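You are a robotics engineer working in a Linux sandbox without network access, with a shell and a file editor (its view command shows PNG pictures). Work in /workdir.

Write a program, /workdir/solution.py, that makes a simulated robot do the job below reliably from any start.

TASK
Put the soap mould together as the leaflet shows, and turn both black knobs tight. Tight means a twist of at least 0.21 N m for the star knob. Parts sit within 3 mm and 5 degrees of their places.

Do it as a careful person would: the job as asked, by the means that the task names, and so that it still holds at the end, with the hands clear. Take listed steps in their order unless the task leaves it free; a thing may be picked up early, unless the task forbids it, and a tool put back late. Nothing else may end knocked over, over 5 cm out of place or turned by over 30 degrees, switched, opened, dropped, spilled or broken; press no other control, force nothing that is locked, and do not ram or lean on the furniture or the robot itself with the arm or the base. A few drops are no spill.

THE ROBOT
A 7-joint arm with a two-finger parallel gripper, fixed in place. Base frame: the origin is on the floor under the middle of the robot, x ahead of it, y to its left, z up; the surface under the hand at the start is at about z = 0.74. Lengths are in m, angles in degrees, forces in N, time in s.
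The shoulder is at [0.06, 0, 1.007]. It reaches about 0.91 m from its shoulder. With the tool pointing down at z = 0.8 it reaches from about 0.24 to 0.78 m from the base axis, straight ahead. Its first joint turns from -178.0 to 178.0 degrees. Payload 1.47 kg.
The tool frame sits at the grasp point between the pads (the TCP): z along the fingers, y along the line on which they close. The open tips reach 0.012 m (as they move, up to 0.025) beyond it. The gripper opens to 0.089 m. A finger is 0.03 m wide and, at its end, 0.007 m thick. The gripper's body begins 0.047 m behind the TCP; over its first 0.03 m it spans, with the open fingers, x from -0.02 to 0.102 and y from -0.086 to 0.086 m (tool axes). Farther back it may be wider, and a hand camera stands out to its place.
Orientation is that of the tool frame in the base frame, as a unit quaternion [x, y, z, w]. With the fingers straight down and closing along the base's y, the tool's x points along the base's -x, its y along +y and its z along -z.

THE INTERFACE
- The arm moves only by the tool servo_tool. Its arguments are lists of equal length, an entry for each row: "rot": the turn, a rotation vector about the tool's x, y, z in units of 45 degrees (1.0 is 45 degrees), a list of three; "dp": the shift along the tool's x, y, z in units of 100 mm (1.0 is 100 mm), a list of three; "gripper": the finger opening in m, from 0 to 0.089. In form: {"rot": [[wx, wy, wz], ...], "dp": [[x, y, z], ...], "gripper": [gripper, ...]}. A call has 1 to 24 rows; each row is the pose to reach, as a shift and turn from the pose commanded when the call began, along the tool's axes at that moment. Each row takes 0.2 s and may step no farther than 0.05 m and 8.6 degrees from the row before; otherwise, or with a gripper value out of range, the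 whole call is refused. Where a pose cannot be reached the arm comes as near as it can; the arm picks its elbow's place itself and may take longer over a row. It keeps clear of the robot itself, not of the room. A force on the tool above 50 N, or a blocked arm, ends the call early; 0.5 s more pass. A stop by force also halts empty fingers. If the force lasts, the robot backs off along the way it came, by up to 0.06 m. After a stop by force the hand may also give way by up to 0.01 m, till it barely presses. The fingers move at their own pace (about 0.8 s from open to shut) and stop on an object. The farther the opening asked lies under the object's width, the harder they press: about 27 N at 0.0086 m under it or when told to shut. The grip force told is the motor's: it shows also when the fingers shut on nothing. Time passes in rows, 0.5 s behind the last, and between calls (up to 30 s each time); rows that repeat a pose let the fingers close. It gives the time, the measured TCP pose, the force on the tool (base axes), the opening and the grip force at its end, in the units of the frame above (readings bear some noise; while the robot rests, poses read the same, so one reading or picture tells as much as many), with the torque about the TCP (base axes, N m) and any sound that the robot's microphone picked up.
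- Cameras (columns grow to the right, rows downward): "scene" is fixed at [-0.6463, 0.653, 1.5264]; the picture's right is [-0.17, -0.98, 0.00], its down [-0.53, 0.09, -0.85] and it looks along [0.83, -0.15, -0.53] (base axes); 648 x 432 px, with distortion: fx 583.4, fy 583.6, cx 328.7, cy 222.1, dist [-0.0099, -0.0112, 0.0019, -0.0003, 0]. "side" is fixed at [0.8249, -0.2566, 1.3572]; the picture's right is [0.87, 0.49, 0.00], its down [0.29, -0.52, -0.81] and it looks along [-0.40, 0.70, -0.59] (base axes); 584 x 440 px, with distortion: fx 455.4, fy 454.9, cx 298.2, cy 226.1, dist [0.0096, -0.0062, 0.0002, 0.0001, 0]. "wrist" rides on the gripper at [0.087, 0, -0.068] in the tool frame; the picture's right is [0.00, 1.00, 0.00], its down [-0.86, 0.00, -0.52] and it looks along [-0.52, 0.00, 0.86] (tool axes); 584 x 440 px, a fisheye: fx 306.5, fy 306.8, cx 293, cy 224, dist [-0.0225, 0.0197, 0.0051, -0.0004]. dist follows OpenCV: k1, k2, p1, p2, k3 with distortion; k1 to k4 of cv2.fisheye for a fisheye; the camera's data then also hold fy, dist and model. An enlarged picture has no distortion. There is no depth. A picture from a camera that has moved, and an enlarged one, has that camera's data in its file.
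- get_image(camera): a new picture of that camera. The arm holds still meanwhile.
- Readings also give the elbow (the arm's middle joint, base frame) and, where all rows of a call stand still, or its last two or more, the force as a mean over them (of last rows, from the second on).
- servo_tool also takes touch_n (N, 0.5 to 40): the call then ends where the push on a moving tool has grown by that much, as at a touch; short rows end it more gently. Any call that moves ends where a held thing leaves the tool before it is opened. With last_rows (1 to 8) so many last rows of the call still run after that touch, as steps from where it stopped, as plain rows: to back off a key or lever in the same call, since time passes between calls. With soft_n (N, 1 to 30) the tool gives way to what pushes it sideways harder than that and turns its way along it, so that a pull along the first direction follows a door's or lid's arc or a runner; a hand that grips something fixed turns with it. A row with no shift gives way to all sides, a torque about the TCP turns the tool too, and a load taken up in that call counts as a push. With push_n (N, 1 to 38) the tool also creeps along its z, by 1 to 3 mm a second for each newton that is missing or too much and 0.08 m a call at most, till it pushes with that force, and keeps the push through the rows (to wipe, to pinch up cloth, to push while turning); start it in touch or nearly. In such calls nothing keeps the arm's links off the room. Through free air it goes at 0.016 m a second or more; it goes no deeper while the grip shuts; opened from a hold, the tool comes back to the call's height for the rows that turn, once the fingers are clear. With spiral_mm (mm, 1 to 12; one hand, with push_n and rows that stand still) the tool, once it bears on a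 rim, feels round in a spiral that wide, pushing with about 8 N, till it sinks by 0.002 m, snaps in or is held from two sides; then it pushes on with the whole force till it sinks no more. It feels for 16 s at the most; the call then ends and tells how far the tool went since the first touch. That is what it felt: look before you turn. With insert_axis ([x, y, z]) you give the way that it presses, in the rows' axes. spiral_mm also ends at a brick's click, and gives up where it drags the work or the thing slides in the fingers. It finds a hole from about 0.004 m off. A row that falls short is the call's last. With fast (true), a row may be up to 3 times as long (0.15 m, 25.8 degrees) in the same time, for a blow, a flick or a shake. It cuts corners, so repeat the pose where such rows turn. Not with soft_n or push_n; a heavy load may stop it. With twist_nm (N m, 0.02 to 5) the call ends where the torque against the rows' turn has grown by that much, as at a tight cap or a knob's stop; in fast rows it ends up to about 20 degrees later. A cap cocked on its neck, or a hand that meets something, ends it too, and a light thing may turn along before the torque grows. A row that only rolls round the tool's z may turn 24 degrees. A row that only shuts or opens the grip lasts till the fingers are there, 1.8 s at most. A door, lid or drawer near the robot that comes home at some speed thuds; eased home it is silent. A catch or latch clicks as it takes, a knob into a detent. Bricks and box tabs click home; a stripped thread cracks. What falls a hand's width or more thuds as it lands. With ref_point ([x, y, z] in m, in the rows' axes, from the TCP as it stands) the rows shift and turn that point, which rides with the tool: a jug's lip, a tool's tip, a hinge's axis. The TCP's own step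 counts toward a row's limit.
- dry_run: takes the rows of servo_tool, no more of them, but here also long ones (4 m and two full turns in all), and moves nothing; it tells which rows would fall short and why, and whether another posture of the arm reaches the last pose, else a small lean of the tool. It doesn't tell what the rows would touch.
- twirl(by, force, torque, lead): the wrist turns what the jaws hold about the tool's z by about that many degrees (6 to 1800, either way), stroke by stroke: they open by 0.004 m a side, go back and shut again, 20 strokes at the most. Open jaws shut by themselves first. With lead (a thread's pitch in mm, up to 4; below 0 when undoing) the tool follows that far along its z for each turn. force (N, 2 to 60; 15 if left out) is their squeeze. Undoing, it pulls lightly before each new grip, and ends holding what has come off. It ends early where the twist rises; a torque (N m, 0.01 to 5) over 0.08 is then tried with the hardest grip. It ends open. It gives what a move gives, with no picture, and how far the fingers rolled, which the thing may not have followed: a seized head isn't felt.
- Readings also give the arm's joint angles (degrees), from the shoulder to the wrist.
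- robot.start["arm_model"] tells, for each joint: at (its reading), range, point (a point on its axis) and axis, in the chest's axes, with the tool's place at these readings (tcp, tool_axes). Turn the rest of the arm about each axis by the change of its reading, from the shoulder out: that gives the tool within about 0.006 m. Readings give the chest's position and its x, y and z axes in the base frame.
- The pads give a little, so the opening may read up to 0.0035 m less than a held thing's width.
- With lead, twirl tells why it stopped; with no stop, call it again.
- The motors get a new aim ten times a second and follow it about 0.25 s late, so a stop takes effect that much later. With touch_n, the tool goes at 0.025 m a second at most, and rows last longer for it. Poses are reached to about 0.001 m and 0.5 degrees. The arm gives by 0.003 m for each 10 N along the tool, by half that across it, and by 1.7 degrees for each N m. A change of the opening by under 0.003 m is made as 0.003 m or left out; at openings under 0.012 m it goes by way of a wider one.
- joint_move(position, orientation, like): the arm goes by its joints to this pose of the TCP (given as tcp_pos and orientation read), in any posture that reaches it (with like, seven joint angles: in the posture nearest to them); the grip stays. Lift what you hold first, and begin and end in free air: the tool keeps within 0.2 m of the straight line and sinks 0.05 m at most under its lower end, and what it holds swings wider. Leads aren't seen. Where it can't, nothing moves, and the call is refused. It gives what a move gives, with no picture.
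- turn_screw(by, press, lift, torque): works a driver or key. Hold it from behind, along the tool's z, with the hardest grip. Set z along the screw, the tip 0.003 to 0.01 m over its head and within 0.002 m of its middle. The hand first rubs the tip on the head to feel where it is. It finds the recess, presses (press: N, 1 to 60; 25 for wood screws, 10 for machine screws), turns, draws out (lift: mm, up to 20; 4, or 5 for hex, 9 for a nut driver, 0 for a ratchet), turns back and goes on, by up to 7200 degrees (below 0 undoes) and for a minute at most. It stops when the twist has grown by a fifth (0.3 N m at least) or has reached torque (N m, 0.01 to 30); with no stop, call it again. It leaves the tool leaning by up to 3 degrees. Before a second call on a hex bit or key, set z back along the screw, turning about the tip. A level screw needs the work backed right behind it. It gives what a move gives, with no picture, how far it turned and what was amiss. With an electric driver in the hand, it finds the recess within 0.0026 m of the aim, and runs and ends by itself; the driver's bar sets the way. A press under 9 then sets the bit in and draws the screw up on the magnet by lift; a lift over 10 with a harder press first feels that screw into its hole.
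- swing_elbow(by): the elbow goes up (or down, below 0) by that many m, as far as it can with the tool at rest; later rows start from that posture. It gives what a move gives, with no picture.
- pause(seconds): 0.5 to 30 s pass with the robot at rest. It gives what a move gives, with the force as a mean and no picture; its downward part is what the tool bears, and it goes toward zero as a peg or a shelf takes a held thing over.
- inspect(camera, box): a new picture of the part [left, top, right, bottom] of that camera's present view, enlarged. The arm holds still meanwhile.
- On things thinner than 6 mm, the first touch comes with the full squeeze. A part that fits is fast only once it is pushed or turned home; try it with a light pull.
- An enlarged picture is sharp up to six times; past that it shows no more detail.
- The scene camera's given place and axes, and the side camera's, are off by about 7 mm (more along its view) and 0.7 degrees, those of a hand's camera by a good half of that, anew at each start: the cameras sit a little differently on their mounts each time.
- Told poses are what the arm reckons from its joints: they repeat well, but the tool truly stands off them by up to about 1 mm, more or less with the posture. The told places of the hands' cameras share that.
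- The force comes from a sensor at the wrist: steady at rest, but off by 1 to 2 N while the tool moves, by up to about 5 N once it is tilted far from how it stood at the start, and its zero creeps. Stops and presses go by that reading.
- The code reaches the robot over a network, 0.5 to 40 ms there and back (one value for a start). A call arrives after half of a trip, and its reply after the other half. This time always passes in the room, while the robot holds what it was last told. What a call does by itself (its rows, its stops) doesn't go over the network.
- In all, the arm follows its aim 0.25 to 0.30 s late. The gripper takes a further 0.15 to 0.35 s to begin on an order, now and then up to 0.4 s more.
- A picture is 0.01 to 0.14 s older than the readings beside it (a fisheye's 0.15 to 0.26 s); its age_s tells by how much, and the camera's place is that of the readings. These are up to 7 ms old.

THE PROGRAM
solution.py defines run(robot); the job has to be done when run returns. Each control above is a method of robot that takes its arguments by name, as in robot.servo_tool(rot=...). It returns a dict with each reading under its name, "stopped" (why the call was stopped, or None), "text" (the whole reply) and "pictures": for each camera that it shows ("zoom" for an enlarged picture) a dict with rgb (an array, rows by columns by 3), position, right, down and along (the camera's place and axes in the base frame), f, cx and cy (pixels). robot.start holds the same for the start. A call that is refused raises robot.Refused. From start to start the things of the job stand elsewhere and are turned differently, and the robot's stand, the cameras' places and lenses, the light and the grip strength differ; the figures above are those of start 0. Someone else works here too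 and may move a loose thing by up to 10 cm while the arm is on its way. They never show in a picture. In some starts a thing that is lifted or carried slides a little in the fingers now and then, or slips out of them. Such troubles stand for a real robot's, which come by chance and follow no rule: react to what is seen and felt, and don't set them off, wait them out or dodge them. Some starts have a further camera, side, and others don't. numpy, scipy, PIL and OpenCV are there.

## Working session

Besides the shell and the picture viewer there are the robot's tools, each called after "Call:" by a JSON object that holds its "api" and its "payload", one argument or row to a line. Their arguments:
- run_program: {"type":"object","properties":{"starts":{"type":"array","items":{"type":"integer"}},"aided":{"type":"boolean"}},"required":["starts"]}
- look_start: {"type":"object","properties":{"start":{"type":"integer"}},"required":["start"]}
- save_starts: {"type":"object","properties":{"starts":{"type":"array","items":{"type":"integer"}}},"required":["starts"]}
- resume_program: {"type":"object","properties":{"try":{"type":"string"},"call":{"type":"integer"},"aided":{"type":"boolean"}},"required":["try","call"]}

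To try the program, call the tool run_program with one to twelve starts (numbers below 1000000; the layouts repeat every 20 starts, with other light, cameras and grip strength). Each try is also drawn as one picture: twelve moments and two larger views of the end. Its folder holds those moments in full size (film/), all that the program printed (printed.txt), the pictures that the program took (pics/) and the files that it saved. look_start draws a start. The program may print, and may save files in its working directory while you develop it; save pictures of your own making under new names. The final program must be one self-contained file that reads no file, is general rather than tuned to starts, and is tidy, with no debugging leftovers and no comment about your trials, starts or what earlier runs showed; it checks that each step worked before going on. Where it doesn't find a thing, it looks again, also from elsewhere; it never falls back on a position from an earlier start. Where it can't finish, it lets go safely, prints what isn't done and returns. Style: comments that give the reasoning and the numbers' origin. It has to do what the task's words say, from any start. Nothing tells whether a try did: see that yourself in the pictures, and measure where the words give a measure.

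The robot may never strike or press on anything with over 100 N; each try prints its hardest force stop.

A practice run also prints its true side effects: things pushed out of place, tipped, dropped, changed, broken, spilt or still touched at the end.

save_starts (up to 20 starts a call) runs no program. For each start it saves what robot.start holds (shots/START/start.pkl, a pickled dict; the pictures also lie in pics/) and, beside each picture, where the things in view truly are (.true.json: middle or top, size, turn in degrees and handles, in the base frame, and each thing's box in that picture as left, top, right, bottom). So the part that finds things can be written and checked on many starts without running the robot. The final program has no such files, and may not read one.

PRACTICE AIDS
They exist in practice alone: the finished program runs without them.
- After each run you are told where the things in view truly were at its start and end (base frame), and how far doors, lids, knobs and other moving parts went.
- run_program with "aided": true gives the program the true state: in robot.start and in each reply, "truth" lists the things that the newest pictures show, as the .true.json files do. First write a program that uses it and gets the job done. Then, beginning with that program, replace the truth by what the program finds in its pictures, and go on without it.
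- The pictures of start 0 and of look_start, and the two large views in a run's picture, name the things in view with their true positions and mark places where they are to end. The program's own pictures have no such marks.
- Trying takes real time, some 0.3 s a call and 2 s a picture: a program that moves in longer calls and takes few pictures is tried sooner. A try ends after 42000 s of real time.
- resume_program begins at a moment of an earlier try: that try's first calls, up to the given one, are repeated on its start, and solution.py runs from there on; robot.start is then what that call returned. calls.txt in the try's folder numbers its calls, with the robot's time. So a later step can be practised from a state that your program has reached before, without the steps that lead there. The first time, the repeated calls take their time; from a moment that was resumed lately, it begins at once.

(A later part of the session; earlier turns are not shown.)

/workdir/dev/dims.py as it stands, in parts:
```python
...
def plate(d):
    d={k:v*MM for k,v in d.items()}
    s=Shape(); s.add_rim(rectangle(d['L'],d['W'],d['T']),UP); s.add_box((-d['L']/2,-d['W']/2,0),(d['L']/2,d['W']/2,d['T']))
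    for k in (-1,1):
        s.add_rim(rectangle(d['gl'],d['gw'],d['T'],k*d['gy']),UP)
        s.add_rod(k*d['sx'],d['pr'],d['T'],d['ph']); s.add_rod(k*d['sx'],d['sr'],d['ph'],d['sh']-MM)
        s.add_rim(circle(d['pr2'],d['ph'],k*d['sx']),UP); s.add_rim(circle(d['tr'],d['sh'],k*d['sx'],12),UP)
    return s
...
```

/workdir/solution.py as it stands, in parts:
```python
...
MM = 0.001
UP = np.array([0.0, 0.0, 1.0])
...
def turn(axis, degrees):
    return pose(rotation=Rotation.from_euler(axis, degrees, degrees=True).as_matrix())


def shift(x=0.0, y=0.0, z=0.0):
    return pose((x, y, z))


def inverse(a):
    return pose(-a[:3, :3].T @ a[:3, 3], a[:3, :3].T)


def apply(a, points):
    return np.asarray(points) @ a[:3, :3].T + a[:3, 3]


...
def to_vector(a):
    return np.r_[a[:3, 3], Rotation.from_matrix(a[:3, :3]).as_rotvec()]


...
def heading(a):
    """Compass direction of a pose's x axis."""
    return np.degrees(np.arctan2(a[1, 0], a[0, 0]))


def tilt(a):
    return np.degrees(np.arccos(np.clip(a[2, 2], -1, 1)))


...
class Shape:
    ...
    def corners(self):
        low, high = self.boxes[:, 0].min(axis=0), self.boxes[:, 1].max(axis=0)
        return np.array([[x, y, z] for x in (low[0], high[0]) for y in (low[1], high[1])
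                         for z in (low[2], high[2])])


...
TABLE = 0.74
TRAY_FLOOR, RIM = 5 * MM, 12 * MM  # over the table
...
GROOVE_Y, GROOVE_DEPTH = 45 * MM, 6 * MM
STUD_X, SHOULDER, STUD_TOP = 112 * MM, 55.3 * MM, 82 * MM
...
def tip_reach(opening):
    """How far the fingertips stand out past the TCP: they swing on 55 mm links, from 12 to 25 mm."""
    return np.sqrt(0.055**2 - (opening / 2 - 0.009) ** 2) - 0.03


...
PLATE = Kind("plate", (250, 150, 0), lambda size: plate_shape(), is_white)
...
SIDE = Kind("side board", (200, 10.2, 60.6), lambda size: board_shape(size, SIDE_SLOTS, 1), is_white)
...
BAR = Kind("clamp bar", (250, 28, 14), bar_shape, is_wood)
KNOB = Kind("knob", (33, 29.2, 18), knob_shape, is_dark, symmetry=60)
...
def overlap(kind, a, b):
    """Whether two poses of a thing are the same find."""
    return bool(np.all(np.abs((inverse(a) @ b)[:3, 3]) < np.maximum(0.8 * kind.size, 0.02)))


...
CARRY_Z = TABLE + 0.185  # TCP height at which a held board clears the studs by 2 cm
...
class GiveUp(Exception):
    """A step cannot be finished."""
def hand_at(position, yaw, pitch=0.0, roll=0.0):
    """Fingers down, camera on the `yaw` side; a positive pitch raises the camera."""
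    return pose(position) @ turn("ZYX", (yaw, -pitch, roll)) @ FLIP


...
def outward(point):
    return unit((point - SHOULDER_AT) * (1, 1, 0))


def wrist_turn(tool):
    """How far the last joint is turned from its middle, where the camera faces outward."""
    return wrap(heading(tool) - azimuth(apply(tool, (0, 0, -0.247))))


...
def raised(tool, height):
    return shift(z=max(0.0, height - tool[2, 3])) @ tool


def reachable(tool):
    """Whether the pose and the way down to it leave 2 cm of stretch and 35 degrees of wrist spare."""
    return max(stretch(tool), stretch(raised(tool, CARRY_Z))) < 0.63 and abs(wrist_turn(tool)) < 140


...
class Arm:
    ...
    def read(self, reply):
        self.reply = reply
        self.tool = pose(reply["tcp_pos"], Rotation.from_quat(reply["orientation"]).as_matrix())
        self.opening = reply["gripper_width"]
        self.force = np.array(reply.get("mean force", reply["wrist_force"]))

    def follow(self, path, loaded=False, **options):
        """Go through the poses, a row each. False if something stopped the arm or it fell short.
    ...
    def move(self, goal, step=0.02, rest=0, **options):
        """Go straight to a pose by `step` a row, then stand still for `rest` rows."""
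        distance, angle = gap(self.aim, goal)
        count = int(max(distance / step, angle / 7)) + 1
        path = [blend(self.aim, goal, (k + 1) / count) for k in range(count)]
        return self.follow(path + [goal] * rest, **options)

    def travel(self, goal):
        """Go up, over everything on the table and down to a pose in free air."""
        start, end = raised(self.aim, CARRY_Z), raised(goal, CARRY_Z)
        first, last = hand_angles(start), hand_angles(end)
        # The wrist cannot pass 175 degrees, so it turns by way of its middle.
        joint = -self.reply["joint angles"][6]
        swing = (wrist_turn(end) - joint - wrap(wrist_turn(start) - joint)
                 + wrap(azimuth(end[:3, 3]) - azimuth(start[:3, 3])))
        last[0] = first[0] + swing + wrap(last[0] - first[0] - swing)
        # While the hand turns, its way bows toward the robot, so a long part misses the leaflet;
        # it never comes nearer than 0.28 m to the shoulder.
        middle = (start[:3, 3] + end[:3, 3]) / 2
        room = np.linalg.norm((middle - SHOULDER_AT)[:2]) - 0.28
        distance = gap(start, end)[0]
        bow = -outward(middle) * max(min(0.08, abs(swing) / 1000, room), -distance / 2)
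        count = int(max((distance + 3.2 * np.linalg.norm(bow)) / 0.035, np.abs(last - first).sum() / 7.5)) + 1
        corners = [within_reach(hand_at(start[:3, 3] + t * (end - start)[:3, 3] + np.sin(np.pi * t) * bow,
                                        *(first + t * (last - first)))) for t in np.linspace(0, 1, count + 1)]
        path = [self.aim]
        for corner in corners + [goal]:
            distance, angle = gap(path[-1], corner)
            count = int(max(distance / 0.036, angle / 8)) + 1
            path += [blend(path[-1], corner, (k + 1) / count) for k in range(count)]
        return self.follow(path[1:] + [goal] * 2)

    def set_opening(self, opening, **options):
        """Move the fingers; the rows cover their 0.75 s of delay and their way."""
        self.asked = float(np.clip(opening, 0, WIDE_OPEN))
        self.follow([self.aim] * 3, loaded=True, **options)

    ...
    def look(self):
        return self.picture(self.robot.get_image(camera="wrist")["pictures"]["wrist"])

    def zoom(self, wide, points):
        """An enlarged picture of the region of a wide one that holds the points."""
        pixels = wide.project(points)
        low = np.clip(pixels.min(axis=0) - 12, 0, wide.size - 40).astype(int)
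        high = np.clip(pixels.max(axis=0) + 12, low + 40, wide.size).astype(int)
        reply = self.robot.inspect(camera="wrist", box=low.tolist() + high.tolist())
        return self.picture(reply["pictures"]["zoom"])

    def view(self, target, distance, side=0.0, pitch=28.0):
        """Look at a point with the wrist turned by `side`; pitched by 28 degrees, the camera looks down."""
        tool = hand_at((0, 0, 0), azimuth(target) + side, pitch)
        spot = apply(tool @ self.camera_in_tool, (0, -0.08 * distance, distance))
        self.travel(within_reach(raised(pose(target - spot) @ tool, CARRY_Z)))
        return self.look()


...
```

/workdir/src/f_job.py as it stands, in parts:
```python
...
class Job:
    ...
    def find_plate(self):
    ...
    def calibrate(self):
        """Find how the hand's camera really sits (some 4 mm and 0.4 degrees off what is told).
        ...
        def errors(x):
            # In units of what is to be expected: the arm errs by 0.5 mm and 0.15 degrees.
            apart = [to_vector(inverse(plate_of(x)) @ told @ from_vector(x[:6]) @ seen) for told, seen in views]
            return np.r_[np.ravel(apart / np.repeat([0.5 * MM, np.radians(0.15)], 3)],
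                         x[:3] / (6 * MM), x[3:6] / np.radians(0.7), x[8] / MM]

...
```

```bash
cd /workdir && sed -i 's/np.radians(0.15)\], 3)\],/np.radians(0.15)], 3)),/' src/f_job.py && cat >> src/f_job.py <<'E'

    def obstacles(self):
        return [(kind.shape, self.plate @ seat) for kind, seat in self.placed]

    def scenery(self):
        return [(PLATE.shape, self.plate)] + self.obstacles()

    # ------------------------------------------------------------ finding the parts

    def rests(self, kind):
        """How a part stands when it is ready to be taken, and how far it may differ from that."""
        if kind is BAR:
            return shift(z=TABLE + 15 * MM), (5, 5, 7, 8, 3, 3)
        return shift(z=TABLE + TRAY_FLOOR + kind.height / 2), (5, 5, 2, 1, 0.5, 10 if kind is KNOB else 3)

    def search(self, kind):
        """Look left and right of the plate, then farther round it, for a loose part."""
        middle = self.plate[:3, 3]
        out = outward(middle)
        left = np.cross(UP, out) * (1 if kind in (SIDE, BAR) else -1)
        for across, ahead in ((0.29, -0.02), (-0.29, -0.02), (0, -0.05), (0.42, -0.1), (0.3, -0.2), (0.35, 0.08)):
            spot = middle + across * left + ahead * out
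            picture = self.arm.view(spot, 0.36)
            rest, slack = self.rests(kind)
            found = [f for f in find(picture, kind, rest, spot, 0.22, slack, self.scenery()) if f.share > 0.55
                     and not any(k is kind and overlap(k, self.plate @ seat, f.place) for k, seat in self.placed)]
            if found:
                return found[0].place
        raise GiveUp(f"no {kind.name} is in sight")

    # ------------------------------------------------------------ taking a part

    def plan_grip(self, kind, place, seat):
        """The cheapest tool pose in the part's frame that reaches both the part and its seat."""
        offsets = {SIDE: [0.005], END: [0.021], DIVIDER: [0.0], BAR: [0.03], KNOB: [0.0]}[kind]
        depth = {BAR: 12 * MM, KNOB: 14 * MM}.get(kind, 22 * MM)
        options = []
        for spin in range(0, 360, kind.symmetry):
            for offset in offsets:
                for pitch in range(0, 1 if kind is KNOB else 36, 5):
                    sink = depth - (0.015 * np.sin(np.radians(pitch)) if kind is BAR else 0)
                    grip = (turn("z", spin) @ hand_at((offset, 0, kind.height / 2 - sink), 0, pitch)
                            @ shift(z=-tip_reach(kind.width)))
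                    goal = self.goal(kind, seat, grip)
                    if reachable(place @ grip) and reachable(goal):
                        cost = 20 * pitch + abs(wrist_turn(place @ grip)) + abs(wrist_turn(goal))
                        options.append((cost, len(options), grip))
        if not options:
            raise GiveUp(f"the {kind.name} is out of reach")
        return min(options)[2]

    def goal(self, kind, seat, grip):
        """The tool pose that seats a held part, whichever way round suits the arm."""
        goals = [self.plate @ seat @ turn("z", spin) @ grip for spin in range(0, 360, kind.symmetry)]
        return min(goals, key=lambda goal: (not reachable(goal), abs(wrist_turn(goal))))

    def take(self, kind, seat):
        arm = self.arm
        place = self.search(kind)
        grip = self.plan_grip(kind, place, seat)
        arm.asked = kind.width + 0.024
        arm.travel(shift(z=0.08) @ place @ grip)
        for height, reach in ((0.032, 5 * MM), (0, 2 * MM)):
            picture = arm.look()
            if kind is KNOB:
                picture = arm.zoom(picture, apply(place, kind.shape.corners()))
            found = fit([picture], kind.shape, place, self.rests(kind)[1], reach, self.scenery())
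            place = found.place
            if height:
                arm.move(shift(z=height) @ place @ grip, rest=2)
        arm.move(place @ grip, 4 * MM, touch_n=6)
        arm.set_opening(0)
        arm.follow([arm.aim] * 2, loaded=True)
        self.held(kind, grip)
        arm.move(shift(z=0.025) @ arm.aim, 6 * MM, rest=2)
        return self.held(kind, grip)[0]

    def held(self, kind, grip):
        arm = self.arm
        picture = arm.look()
        guess = picture.tool @ inverse(grip)
        close = arm.zoom(picture, apply(guess, kind.shape.corners())) if kind is KNOB else picture
        found = fit([close], kind.shape, guess, (4, 0.7, 4, 0.3, 3, 0.5), 3 * MM)
        return inverse(found.place) @ picture.tool, picture

    def put(self, kind, seat, grip):
        arm = self.arm
        entry = {SIDE: GROOVE_DEPTH, BAR: STUD_TOP - SHOULDER, KNOB: STUD_TOP - SHOULDER - BAR.height}.get(kind, 0.055)
        arm.travel(raised(self.goal(kind, seat, grip), CARRY_Z))
        for height in (0.012, 0.004):
            grip, picture = self.held(kind, grip)
            others = self.obstacles() + [(kind.shape, picture.tool @ inverse(grip))]
            self.plate = fit([picture], PLATE.shape, self.plate, (3, 3, 1, 0.1, 0.1, 1), 3 * MM, others).place
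            goal = self.goal(kind, seat, grip)
            arm.move(shift(z=entry + height) @ goal, rest=2)
        arm.move(shift(z=-2 * MM) @ goal, 1.5 * MM, touch_n=6)
        print("PUT", kind.name, np.round(to_vector(inverse(goal) @ arm.tool)[:3] * 1000, 1))
        arm.move(shift(z=-3 * MM) @ arm.aim, 1.5 * MM, rest=3, loaded=True)
        print("PRESS", kind.name, np.round(to_vector(inverse(goal) @ arm.tool)[:3] * 1000, 1), arm.force)
        arm.move(shift(z=3 * MM) @ arm.aim, loaded=True)
        if kind is KNOB:
            for _ in range(4):
                arm.read(self.robot.twirl(by=1800, force=20, torque=0.3, lead=1.25))
                print(arm.reply["text"])
                arm.aim, arm.asked = arm.tool, arm.opening
                arm.look()
                if arm.reply["stopped"]:
                    break
        arm.set_opening(kind.width + 6 * MM)
        arm.move(shift(z=0.05) @ arm.aim, 8 * MM)
        arm.asked = 0.06
        arm.move(shift(z=0.04) @ arm.aim, rest=2)
        found = fit([arm.look()], kind.shape, self.plate @ seat, (2, 2, 2, 1, 1, 1), 3 * MM, self.scenery())
        self.placed.append((kind, seat))

    def assemble(self):
        self.find_plate()
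        self.calibrate()
        for kind, seat in STEPS:
            self.put(kind, seat, self.take(kind, seat))


STEPS = ([(SIDE, shift(0, side * GROOVE_Y, SIDE.height / 2 - GROOVE_DEPTH)) for side in (-1, 1)]
         + [(kind, shift(side * x, 0, kind.height / 2) @ turn("z", 90))
            for kind, x in ((END, END_X), (DIVIDER, DIVIDER_X)) for side in (-1, 1)]
         + [(BAR, shift(z=SHOULDER + BAR.height / 2))]
         + [(KNOB, shift(side * STUD_X, 0, SHOULDER + BAR.height + KNOB.height / 2)) for side in (-1, 1)])


def run(robot):
    Job(robot).assemble()
E
cat > dev/debug_tail.py <<'E'


# ======== dev logging (not part of the final program)
import pickle as _pk, sys as _sys, traceback as _tb
np.set_printoptions(suppress=True, linewidth=200, precision=1)
_log = open('log.txt', 'w', buffering=1); _n = [0]; _fits = []; _states = {}
def _vec(a): v = to_vector(a); return np.r_[v[:3] * 1000, np.degrees(v[3:])]
def _s(v): return '[' + ' '.join(f'{x:.1f}' for x in v) + ']'
def _who():
    f = _sys._getframe(2); names = []
    while f:
        if isinstance(f.f_locals.get('self'), Job): names.append(f.f_code.co_name); _who.job = f.f_locals['self']
        f = f.f_back
    return '<'.join(n for n in names[:2] if n != 'assemble')
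class _Spy:
    def __init__(s, r): s._r = r; s.start = r.start; s.Refused = r.Refused
    def __getattr__(s, name):
        def call(**kw):
            r = getattr(s._r, name)(**kw); _n[0] += 1
            who = _who()
            if 'tcp_pos' in r and name not in ('get_image', 'inspect'):
                extra = [l for l in r['text'].split('\n') if l.split(':')[0] not in ('clock','tcp_pos','orientation','wrist_force','mean force','ft_torque','gripper_width','grasp_force','joint angles','elbow','chest position','chest axes') and not l.startswith('joints allow')]
                extra = ' | '.join(extra).replace("the force on the tool changed by as much as was asked; the commanded pose now lies on the row's line, as far along as the tool got", 'TOUCH')
                print(_n[0], 'M', who, name[:5], len(kw.get('dp', [])), {k: v for k, v in kw.items() if k not in ('rot', 'dp', 'gripper')} or '', f"t{r['clock']}", _s(np.array(r['tcp_pos']) * 1000), 'F', _s(r.get('mean force', r['wrist_force'])), f"Tz{r['ft_torque'][2]} w{r['gripper_width']*1000:.1f} g{r['grasp_force']} j7:{r['joint angles'][6]:.0f}", extra, file=_log)
            return r
        return call
_fit0, _find0 = fit, find
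_names = {id(k.shape): k.name for k in list(globals().values()) if isinstance(k, Kind)}
def _keep(p, shape, place): _fits.append((_n[0], _names.get(id(shape)), place, p.camera, p.lens, [(s.boxes, q) for s, q in p.hidden_by]))
def fit(pictures, shape, guess, *a, **k):
    f = _fit0(pictures, shape, guess, *a, **k)
    if isinstance(_sys._getframe(1).f_locals.get('self'), Job):
        print(_n[0], '  fit', _who(), _names.get(id(shape)), f'{f.share:.2f} n{f.count} d', _s(_vec(inverse(guess) @ f.place)), '@', _s(f.place[:3, 3] * 1000), f'{heading(f.place):.1f}', file=_log); _keep(pictures[-1], shape, f.place)
    return f
def find(picture, kind, *a, **k):
    F = _find0(picture, kind, *a, **k)
    print(_n[0], '  find', _who(), kind.name, *[f'{f.share:.2f} n{f.count}{_s(f.place[:3, 3] * 1000)}{heading(f.place):.0f}/{tilt(f.place):.0f}' for f in F[:4]], file=_log)
    for f in F[:4]: _keep(picture, kind.shape, f.place)
    return F
_print = print
def print(*a, file=None, **k):
    if file is None: _print(_n[0], 'PRINT', *a, file=_log)
    else: _print(*a, file=file)
_run0 = run
def run(robot):
    try: _run0(_Spy(robot))
    except Exception: _print(_tb.format_exc(), file=_log); _print(_tb.format_exc()[-600:])
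    finally: _pk.dump(_fits, open('fits.pkl', 'wb'))
E
cat > build.sh <<'E'
#!/bin/bash
# usage: build.sh [final]
cd /workdir
cat src/[0a-y]_*.py > solution.py
[ "$1" = final ] || cat dev/debug_tail.py $1 >> solution.py
cd tmp && python3 -c "import runpy; runpy.run_path('/workdir/solution.py'); print('built ok')"
E
chmod +x build.sh; ./build.sh
```

```text
built ok
```

```bash
cd /workdir && ls && cat build.sh && wc -l src/*.py dev/*.py
```

```text
base_explore.py
build.sh
dev
mont.py
pics
runs
shots
solution.py
src
start0
tmp
tr.py
#!/bin/bash
# usage: build.sh [final]
cd /workdir
cat src/[0a-y]_*.py > solution.py
[ "$1" = final ] || cat dev/debug_tail.py $1 >> solution.py
cd tmp && python3 -c "import runpy; runpy.run_path('/workdir/solution.py'); print('built ok')"
   64 src/a_geom.py
  225 src/b_shapes.py
  151 src/c_fit.py
   75 src/d_find.py
  162 src/e_arm.py
  192 src/f_job.py
   25 dev/col.py
   48 dev/debug_tail.py
   28 dev/dims.py
   56 dev/dims2.py
   48 dev/dims3.py
    8 dev/io_.py
   14 dev/lib.py
   13 dev/noise.py
   14 dev/ortho0.py
   13 dev/survey_tail.py
    9 dev/t_plate.py
 1145 total
```

```bash
cd /workdir && cat src/a_geom.py src/b_shapes.py
```

```text
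import cv2
import numpy as np
from scipy.optimize import least_squares
from scipy.spatial.transform import Rotation

MM = 0.001
UP = np.array([0.0, 0.0, 1.0])


# ---------------------------------------------------------------- poses (4 x 4 matrices)

def pose(position=(0, 0, 0), rotation=np.eye(3)):
    out = np.eye(4)
    out[:3, :3], out[:3, 3] = rotation, position
    return out


def turn(axis, degrees):
    return pose(rotation=Rotation.from_euler(axis, degrees, degrees=True).as_matrix())


def shift(x=0.0, y=0.0, z=0.0):
    return pose((x, y, z))


def inverse(a):
    return pose(-a[:3, :3].T @ a[:3, 3], a[:3, :3].T)


def apply(a, points):
    return np.asarray(points) @ a[:3, :3].T + a[:3, 3]


def from_vector(v):
    return pose(v[:3], Rotation.from_rotvec(v[3:]).as_matrix())


def to_vector(a):
    return np.r_[a[:3, 3], Rotation.from_matrix(a[:3, :3]).as_rotvec()]


def gap(a, b):
    """Distance (m) and angle (degrees) between two poses."""
    v = to_vector(inverse(a) @ b)
    return np.linalg.norm(v[:3]), np.degrees(np.linalg.norm(v[3:]))


def wrap(degrees, period=360.0):
    return (degrees + period / 2) % period - period / 2


def heading(a):
    """Compass direction of a pose's x axis."""
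    return np.degrees(np.arctan2(a[1, 0], a[0, 0]))


def tilt(a):
    return np.degrees(np.arccos(np.clip(a[2, 2], -1, 1)))


def unit(v):
    return v / (np.linalg.norm(v, axis=-1, keepdims=True) + 1e-12)


# ---------------------------------------------------------------- shapes

EDGE_FLOOR = 2.0    # grey levels per pixel: just over what the cameras' grain gives
EDGE_STEP = 3 * MM  # spacing of the points along a shape's edges


class Shape:
    """Edge points to fit (each with the normals of its two faces) and boxes that block the view."""

    def __init__(self):
        self.rows = np.zeros((0, 4, 3))
        self.boxes = np.zeros((0, 2, 3))
        self.rods = []

    def add_edge(self, a, b, normal_a, normal_b, step=EDGE_STEP):
        a, b = np.array(a, float), np.array(b, float)
        length = np.linalg.norm(b - a)
        # Short edges alone fix a long part lengthwise, so they get denser points.
        count = max(1, int(length / step), min(6, int(length / MM)))
        rows = [[a + (b - a) * (k + 1) / (count + 1), unit(b - a), normal_a, normal_b] for k in range(count)]
        self.rows = np.concatenate([self.rows, rows])

    def add_rim(self, corners, normal):
        """The closed rim of a hole or groove in a face."""
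        for a, b in zip(corners, np.roll(corners, -1, 0)):
            self.add_edge(a, b, normal, normal)

    def add_prism(self, corners, depth, creases=True):
        """A polygon, counter-clockwise about `depth`, swept along `depth`."""
        corners, depth = np.array(corners, float), np.array(depth, float)
        following = np.roll(corners, -1, 0)
        walls = unit(np.cross(following - corners, depth))
        for a, b, wall, last_wall in zip(corners, following, walls, np.roll(walls, 1, 0)):
            self.add_edge(a, b, wall, -unit(depth))
            self.add_edge(a + depth, b + depth, wall, unit(depth))
            if creases and np.cross(last_wall, wall) @ depth > 0:
                self.add_edge(a, a + depth, wall, last_wall)

    def add_box(self, low, high):
        self.boxes = np.concatenate([self.boxes, [[np.minimum(low, high), np.maximum(low, high)]]])

    def add_rod(self, x, radius, bottom, top):
        self.rods.append((x, radius, bottom, top))
        self.add_box((x - 0.75 * radius, -0.7 * radius, bottom), (x + 0.75 * radius, 0.7 * radius, top))

    def edges_seen_from(self, eye):
        """Points and tangents of the edges that face the eye, with the rods' outlines."""
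        view = unit(eye - self.rows[:, 0])
        facing = np.einsum("nkj,nj->nk", self.rows[:, 2:], view).max(axis=1) > 0.03
        points, tangents = [self.rows[facing, 0]], [self.rows[facing, 1]]
        for x, radius, bottom, top in self.rods:
            away = (eye - (x, 0, 0)) * (1, 1, 0)
            lean = radius / np.linalg.norm(away)
            if lean < 0.5:
                heights = np.arange(bottom + MM, top, EDGE_STEP / 2)[:, None] * UP
                for side in (-1, 1):
                    outward = lean * unit(away) + side * np.sqrt(1 - lean**2) * np.cross(UP, unit(away))
                    points.append(heights + (x, 0, 0) + radius * outward)
                    tangents.append(np.tile(UP, (len(heights), 1)))
        return np.vstack(points), np.vstack(tangents)

    def hides(self, place, points, eye, margin):
        """Which points the shape, grown by `margin`, hides from the eye (slab test)."""
        back = inverse(place)
        eye = apply(back, eye)
        rays = (apply(back, points) - eye + 1e-12)[:, None]
        low, high = (self.boxes[:, 0] - margin - eye) / rays, (self.boxes[:, 1] + margin - eye) / rays
        enter, leave = np.minimum(low, high).max(axis=2), np.maximum(low, high).min(axis=2)
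        return np.any((enter < leave) & (enter < 1) & (leave > 0), axis=1)

    def corners(self):
        low, high = self.boxes[:, 0].min(axis=0), self.boxes[:, 1].max(axis=0)
        return np.array([[x, y, z] for x in (low[0], high[0]) for y in (low[1], high[1])
                         for z in (low[2], high[2])])


def rectangle(length, width, z, y=0.0):
    return np.array([[i * length / 2, y + j * width / 2, z] for i, j in ((-1, -1), (1, -1), (1, 1), (-1, 1))])


def circle(radius, z, x=0.0, count=20):
    angles = np.arange(count) * 2 * np.pi / count
    radius = radius / np.cos(np.pi / count)
    return np.column_stack([x + radius * np.cos(angles), radius * np.sin(angles), np.full(count, z)])


# The kit's sizes, measured on close-up pictures of its parts.
TABLE = 0.74
TRAY_FLOOR, RIM = 5 * MM, 12 * MM  # over the table
PLATE_TOP = 17.5 * MM             # over the table; the plate's own origin lies in its top face
GROOVE_Y, GROOVE_DEPTH = 45 * MM, 6 * MM
STUD_X, SHOULDER, STUD_TOP = 112 * MM, 55.3 * MM, 82 * MM
END_X, DIVIDER_X = 83.3 * MM, 27.7 * MM
SLOT_DEPTH, CHAMFER = 28.3 * MM, 2 * MM


def plate_shape():
    shape = Shape()
    shape.add_rim(rectangle(0.25, 0.15, 0), UP)
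    shape.add_box((-0.125, -0.075, -PLATE_TOP), (0.125, 0.075, 0))
    for side in (-1, 1):
        shape.add_rim(rectangle(202.2 * MM, 11.9 * MM, 0, side * GROOVE_Y), UP)
        shape.add_rod(side * STUD_X, 7.9 * MM, 0, SHOULDER)
        shape.add_rod(side * STUD_X, 4 * MM, SHOULDER, STUD_TOP - MM)
        shape.add_rim(circle(7.9 * MM, SHOULDER, side * STUD_X), UP)
        shape.add_rim(circle(2.95 * MM, STUD_TOP, side * STUD_X, 12), UP)
    return shape


def board_shape(size, slots, opens):
    """A board along x with chamfered slots (middle, width) that open upward (1) or downward (-1)."""
    x, y, z = np.array(size) / 2
    corners, walls = [(-x, -z), (x, -z), (x, z)], [x]
    for middle, width in sorted(slots + [(-m, w) for m, w in slots], reverse=True):
        a, b = middle + width / 2, middle - width / 2
        corners += [(a + CHAMFER, z), (a, z - CHAMFER), (a, z - SLOT_DEPTH),
                    (b, z - SLOT_DEPTH), (b, z - CHAMFER), (b - CHAMFER, z)]
        walls += [a, b]
    shape = Shape()
    shape.add_prism([(opens * u, y, opens * w) for u, w in corners + [(-x, z)]], (0, -2 * y, 0))
    shape.add_box((-x, -y, -opens * z), (x, y, opens * (z - SLOT_DEPTH)))
    for a, b in zip(walls[::2], walls[1::2] + [-x]):
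        shape.add_box((a, -y, -opens * z), (b, y, opens * (z - CHAMFER)))
        shape.add_box((a - CHAMFER, -y, -opens * z), (b + CHAMFER, y, opens * z))
    return shape


def bar_shape(size):
    shape = Shape()
    shape.add_prism(rectangle(size[0], size[1], -size[2] / 2), size[2] * UP)
    shape.add_box(-size / 2, size / 2)
    for side in (-1, 1):
        for face in (-1, 1):
            shape.add_rim(circle(4.75 * MM, face * size[2] / 2, side * STUD_X), face * UP)
    return shape


def knob_shape(size):
    """Six lobes, two of them on the x axis, so that the pads each meet two lobes along y."""
    angles = np.radians(np.arange(0, 360, 6.0))
    rays = np.column_stack([np.cos(angles), np.sin(angles), 0 * angles])
    lobes = 1.2 * MM * np.cos(6 * angles)[:, None]
    top = size[2] / 2
    shape = Shape()
    shape.add_rim(rays * (14.3 * MM + lobes) + top * UP, UP)
    shape.add_rim(rays * (15.3 * MM + lobes) + (top - MM) * UP, UP)
    shape.add_rim(circle(4.25 * MM, top, count=40), UP)
    shape.add_box((-14 * MM, -8 * MM, -top), (14 * MM, 8 * MM, top - MM))
    shape.add_box((-8 * MM, -14 * MM, -top), (8 * MM, 14 * MM, top - MM))
    return shape


def tray_shape():
    """A tray with its origin level with the top of its rim."""
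    shape = Shape()
    shape.add_rim(rectangle(0.28, 0.24, 0), UP)
    for side in (-1, 1):
        shape.add_box((side * 0.136, -0.12, -RIM), (side * 0.14, 0.12, 0))
        shape.add_box((-0.14, side * 0.116, -RIM), (0.14, side * 0.12, 0))
    return shape


def tip_reach(opening):
    """How far the fingertips stand out past the TCP: they swing on 55 mm links, from 12 to 25 mm."""
    return np.sqrt(0.055**2 - (opening / 2 - 0.009) ** 2) - 0.03


def hand_shape(opening):
    """Fingertips (7 mm thick), fingers (14 mm), links and body, in the tool frame."""
    shape, tip, pad = Shape(), tip_reach(opening), opening / 2
    for side in (-1, 1):
        shape.add_box((-0.015, side * pad, tip), (0.015, side * (pad + 0.007), tip - 0.008))
        shape.add_box((-0.015, side * pad, tip - 0.008), (0.015, side * (pad + 0.014), tip - 0.042))
        shape.add_box((-0.012, side * (pad + 0.002), tip - 0.042), (0.012, side * (pad + 0.052), -0.07))
    shape.add_box((-0.02, -0.055, -0.047), (0.02, 0.055, -0.15))
    return shape


# ---------------------------------------------------------------- colours and kinds of thing

def ramp(value, none, full):
    return np.clip((value - none) / (full - none), 0, 1)


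# Each test takes log(red / green), log(blue / green) and the brightness, all relative to the
# table's grey in the same picture, which takes out exposure and colour cast.
def is_white(red, blue, light):
    return ramp(np.hypot(red, blue), 0.28, 0.14) * ramp(light, 0.62, 0.85)


def is_dark(red, blue, light):
    return ramp(np.hypot(red, blue) * light, 0.16, 0.1) * ramp(light, 0.85, 0.68)


def is_teal(red, blue, light):
    return ramp(red, -0.15, -0.3) * ramp(blue, 0.3, 0.2)


def is_yellow(red, blue, light):
    return ramp(red, -0.02, 0.05) * ramp(blue, -0.4, -0.6)


def is_wood(red, blue, light):
    return ramp(red, 0.02, 0.08) * ramp(blue, -0.1, -0.2) * ramp(blue, -1.2, -0.8)


class Kind:
    def __init__(self, name, size_mm, make_shape, colour, symmetry=180):
        self.name, self.colour, self.symmetry = name, colour, symmetry
        self.size = np.array(size_mm) * MM
        self.length, self.width, self.height = self.size
        self.shape = make_shape(self.size)


CROSS_SLOTS = [(GROOVE_Y, 11.5 * MM)]
SIDE_SLOTS = [(END_X, 11.4 * MM), (DIVIDER_X, 6.1 * MM)]
PLATE = Kind("plate", (250, 150, 0), lambda size: plate_shape(), is_white)
TRAY = Kind("tray", (280, 240, 0), lambda size: tray_shape(), is_dark)
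SIDE = Kind("side board", (200, 10.2, 60.6), lambda size: board_shape(size, SIDE_SLOTS, 1), is_white)
END = Kind("end board", (130, 10, 55), lambda size: board_shape(size, CROSS_SLOTS, -1), is_teal)
DIVIDER = Kind("divider", (130, 5, 55), lambda size: board_shape(size, CROSS_SLOTS, -1), is_yellow)
BAR = Kind("clamp bar", (250, 28, 14), bar_shape, is_wood)
KNOB = Kind("knob", (33, 29.2, 18), knob_shape, is_dark, symmetry=60)
```

```bash
cd /workdir && cat src/c_fit.py src/d_find.py
```

```text
# ---------------------------------------------------------------- pictures

class Picture:
    """A picture with its camera; `mount` corrects the camera's told pose."""

    def __init__(self, data, mount=np.eye(4)):
        axes = np.column_stack([data["right"], data["down"], data["along"]])
        self.told = pose(data["position"], Rotation.from_matrix(axes).as_matrix())
        self.camera = self.told @ mount
        self.rgb = np.ascontiguousarray(data["rgb"], dtype=np.uint8)
        self.size = np.array(self.rgb.shape[1::-1])
        self.focal = np.array([data["f"], data.get("fy", data["f"])], float)
        # The told centre counts from the picture's corner, OpenCV from the first pixel's middle.
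        self.centre = np.array([data["cx"], data["cy"]]) - 0.5
        self.lens, self.dist = data.get("model"), data.get("dist")
        self.smooth = cv2.GaussianBlur(self.rgb.astype(np.float32), (0, 0), 0.8)
        self.hidden_by = []
        # The brighter third of any picture here is table, plate and paper: its grey.
        colours = self.smooth[::4, ::4].reshape(-1, 3)
        order = np.argsort(colours.min(axis=1))
        self.grey = np.median(colours[order[int(0.7 * len(order)):]], axis=0) + 1

    def project(self, points):
        x, y, z = np.moveaxis(apply(inverse(self.camera), points), -1, 0)
        k = self.dist
        if self.lens == "fisheye":
            r = np.hypot(x, y) + 1e-12
            t = np.minimum(np.arctan2(r, z), 1.5)
            scale = t * (1 + k[0] * t**2 + k[1] * t**4 + k[2] * t**6 + k[3] * t**8) / r
            a, b = x * scale, y * scale
        else:
            z = np.maximum(z, 1e-3)
            a, b = x / z, y / z
            if k is not None:
                a, b = np.clip(a, -1.2, 1.2), np.clip(b, -1.2, 1.2)
                q = a * a + b * b
                scale = 1 + k[0] * q + k[1] * q**2 + k[4] * q**3
                a, b = (a * scale + 2 * k[2] * a * b + k[3] * (q + 2 * a * a),
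                        b * scale + 2 * k[3] * a * b + k[2] * (q + 2 * b * b))
        return np.stack([a, b], -1) * self.focal + self.centre

    def inside(self, pixels, margin=2):
        return np.all((pixels >= margin) & (pixels <= self.size - 1 - margin), axis=-1)

    def shows(self, points, others=(), margin=1.5 * MM):
        """Which points lie in the picture with neither the hand nor `others` before them."""
        seen = self.inside(self.project(points), 4)
        for shape, place in list(others) + self.hidden_by:
            seen &= ~shape.hides(place, points, self.camera[:3, 3], margin)
        return seen

    def likeness(self, colours, test):
        red, green, blue = np.moveaxis(colours / self.grey + 0.03, -1, 0)
        return test(np.log(red / green), np.log(blue / green), green)


def sample(image, pixels):
    """Bilinear values of an image at a grid (rows, columns, 2) of pixels."""
    pixels = np.clip(pixels, -1e4, 1e4).astype(np.float32)
    return cv2.remap(image, pixels, None, cv2.INTER_LINEAR, borderMode=cv2.BORDER_REPLICATE)


# ---------------------------------------------------------------- fitting a shape to its edges

class EdgeMatch:
    """The picture's edges within `reach` (m) across each visible edge point of a shape."""

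    def __init__(self, picture, shape, place, others, reach):
        eye = picture.camera[:3, 3]
        points, tangents = shape.edges_seen_from(apply(inverse(place), eye))
        world = apply(place, points)
        seen = picture.shows(world, others) & ~shape.hides(place, world, eye, -0.4 * MM)
        self.picture, self.points = picture, points[seen]
        self.count = int(seen.sum())
        if not self.count:
            return
        world = world[seen]
        self.lengthwise = np.abs(tangents[seen, 0]) > 0.7
        self.pixels = picture.project(world)
        ahead = picture.project(apply(place, self.points + 0.1 * MM * tangents[seen]))
        along = unit(ahead - self.pixels)
        self.normals = along[:, ::-1] * (1, -1)
        self.scale = picture.focal[0] / np.linalg.norm(world - eye, axis=1)
        limit = np.clip(reach * self.scale, 2.5, 60)
        steps = np.arange(-np.ceil(limit.max()) - 2, np.ceil(limit.max()) + 3)
        lines = self.pixels[:, None] + steps[:, None] * self.normals[:, None]
        # Averaging along the edge takes the grain out.
        profile = np.mean([sample(picture.smooth, lines + k * along[:, None]) for k in (-2, 0, 2)], 0)
        slope = np.linalg.norm(profile[:, 2:] - profile[:, :-2], axis=2) / 2
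        before, middle, after = slope[:, :-2], slope[:, 1:-1], slope[:, 2:]
        peak = (middle > before) & (middle >= after) & (middle > EDGE_FLOOR)
        peak &= np.abs(steps[2:-2]) <= limit[:, None]
        at = steps[2:-2] + 0.5 * (before - after) / np.minimum(before - 2 * middle + after, -1e-6)
        strength = np.where(peak, middle, 0)
        best = np.argsort(-strength, axis=1)[:, :5]
        self.found = np.take_along_axis(np.where(peak, at, 1e3), best, 1)
        strength = np.take_along_axis(strength, best, 1)
        self.trust = strength / (strength + 2 * EDGE_FLOOR)

    def offsets(self, place):
        """How far (px) each edge point has gone along its normal when the shape is at `place`."""
        moved = self.picture.project(apply(place, self.points)) - self.pixels
        return np.sum(moved * self.normals, axis=1)

    def residuals(self, place, spread):
        """Distance (px) to the likeliest edge, its weight, and the tolerance used (px)."""
        width = np.maximum(spread * self.scale, 0.7)
        misses = self.found - self.offsets(place)[:, None]
        weights = self.trust * np.exp(-0.5 * (misses / width[:, None]) ** 2)
        rows, best = np.arange(self.count), np.argmax(weights, axis=1)
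        return misses[rows, best], weights[rows, best], width


class Fit:
    """A fitted pose, the share of its visible edge points that lie on an edge, and their number."""

    def __init__(self, place, share, count):
        self.place, self.share, self.count = place, share, count


def fit(pictures, shape, guess, slack, reach, others=()):
    """Robust Gauss-Newton fit of a shape's edges, from a search of `reach` (m) down to 1 mm.

    `slack` is how far the pose is expected to lie from the guess: mm along and degrees about the
    shape's own axes. It keeps what the pictures cannot show where it was.
    """
    stiffness = np.diag(1 / np.r_[np.array(slack[:3]) * MM, np.radians(slack[3:])] ** 2)
    nudges = [from_vector(v) for v in np.eye(6) * 1e-5]
    place = guess
    reaches = [reach / 2**k for k in range(8) if reach / 2**k > 1.2 * MM] + [1.2 * MM]
    for reach in reaches:
        matches = [EdgeMatch(picture, shape, place, others, reach) for picture in pictures]
        matches = [match for match in matches if match.count]
        if not matches:
            return Fit(guess, 0.0, 0)
        slopes = np.vstack([np.column_stack([match.offsets(place @ n) for n in nudges]) / 1e-5
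                            for match in matches])
        for spread in reach * np.array([0.7, 0.5, 0.4, 0.3, 0.25, 0.2]):
            miss, weight, width = np.hstack([match.residuals(place, spread) for match in matches])
            # Neighbouring points err alike, so they count as an eighth of a reading each.
            weighted = slopes * (weight / width**2 / 8)[:, None]
            strayed = to_vector(inverse(guess) @ place)
            step = np.linalg.solve(weighted.T @ slopes + stiffness, weighted.T @ miss - stiffness @ strayed)
            place = place @ from_vector(step)
    miss, _, width = np.hstack([match.residuals(place, 0.3 * MM) for match in matches])
    hits, lengthwise = np.abs(miss) < 1.5 * width, np.hstack([match.lengthwise for match in matches])
    # Long edges match wherever a part is slid along them, so the few cross edges count as much.
    share = np.mean([hits[group].sum() / (group.sum() + 1) for group in (lengthwise, ~lengthwise)])
    return Fit(place, float(share), len(miss))


# ---------------------------------------------------------------- finding things without a guess

def body_points(kind):
    """A few points well inside a thing, at which to judge its colour."""
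    return np.array([[x, k, k] for x in np.linspace(-0.26, 0.26, 5) for k in (-0.25, 0.25)]) * kind.size


def colour_share(picture, kind, place, others=()):
    points = apply(place, body_points(kind))
    points = points[picture.shows(points, others, 0)]
    if not len(points):
        return 0.0
    return float(picture.likeness(sample(picture.smooth, picture.project(points)[None]), kind.colour).mean())


def outline_guesses(picture, kind, rest, centre, radius, cell, count):
    """Likely poses of a thing that rests as in `rest` but anywhere within `radius` of `centre`.

    The picture is laid out flat at the height of the thing's top face, where that face has its true
    shape, and the face's outline is slid and turned over the edges of matching direction.
    """
    top = rest[2, 3] + np.abs(rest[2, :3]) @ kind.size / 2
    points, tangents = apply(rest, kind.shape.rows[:, 0]), kind.shape.rows[:, 1] @ rest[:3, :3].T
    chosen = np.flatnonzero(np.abs(points[:, 2] - top) < 1.5 * MM)
    chosen = chosen[np.linspace(0, len(chosen) - 1, 64).astype(int)]
    points, tangents = points[chosen] * (1, 1, 0), tangents[chosen]
    inner = body_points(kind) * (1.7, 1, 1) @ rest[:3, :3].T

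    half, border = int(radius / cell), int(np.linalg.norm(points, axis=1).max() / cell) + 2
    y, x = np.mgrid[-half - border:half + border, -half - border:half + border] * cell
    pixels = picture.project(np.stack([centre[0] + x, centre[1] + y, np.full_like(x, top)], -1))
    flat, valid = sample(picture.smooth, pixels), picture.inside(pixels)
    colour = (picture.likeness(flat, kind.colour) * valid).astype(np.float32)
    gx, gy = cv2.Sobel(flat, -1, 1, 0, scale=1 / 8), cv2.Sobel(flat, -1, 0, 1, scale=1 / 8)
    xx, yy, xy = (gx * gx).sum(axis=2), (gy * gy).sum(axis=2), (gx * gy).sum(axis=2)
    strength, direction = np.sqrt(xx + yy), np.degrees(np.arctan2(2 * xy, xx - yy)) / 2
    strength = valid * strength / (strength + 3 * EDGE_FLOOR)
    layers = [(strength * (np.abs(wrap(direction - 15 * k, 180)) < 16)).astype(np.float32) for k in range(12)]
    layers = [cv2.blur(cv2.dilate(layer, np.ones((2, 2))), (2, 2), anchor=(0, 0)) for layer in layers]

    def shifted(layer, point):
        column, row = border + np.round(point[:2] / cell).astype(int)
        return layer[row:row + 2 * half, column:column + 2 * half]

    best, best_yaw = np.zeros((2, 2 * half, 2 * half), np.float32)
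    for yaw in np.arange(0, kind.symmetry, min(6, np.degrees(2.5 / border))):
        spin = turn("z", yaw)
        normals = np.degrees(np.arctan2(tangents[:, 1], tangents[:, 0])) + 90 + yaw
        edges = sum(shifted(layers[int(round(n / 15)) % 12], p) for p, n in zip(apply(spin, points), normals))
        score = edges * sum(shifted(colour, p) for p in apply(spin, inner)) / (len(points) * len(inner))
        best_yaw[score > best] = yaw
        best = np.maximum(best, score)
    rows, columns = np.nonzero((best == cv2.dilate(best, np.ones((5, 5)))) & (best > 0.12))
    order = np.argsort(-best[rows, columns])[:count]
    return [shift(centre[0] + (c - half) * cell, centre[1] + (r - half) * cell) @ turn("z", best_yaw[r, c]) @ rest
            for r, c in zip(rows[order], columns[order])]


def overlap(kind, a, b):
    """Whether two poses of a thing are the same find."""
    return bool(np.all(np.abs((inverse(a) @ b)[:3, 3]) < np.maximum(0.8 * kind.size, 0.02)))


def find(picture, kind, rest, centre, radius, slack, others=(), cell=1.5 * MM, count=10):
    """Separate fits of a kind of thing in a picture, the best first."""
    fits = [fit([picture], kind.shape, guess, slack, 3 * cell, others)
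            for guess in outline_guesses(picture, kind, rest, centre, radius, cell, count)]
    kept = []
    for found in sorted(fits, key=lambda f: -f.share):
        if (found.count >= 40 and colour_share(picture, kind, found.place, others) > 0.5
                and not any(overlap(kind, other.place, found.place) for other in kept)):
            kept.append(found)
    return kept
```

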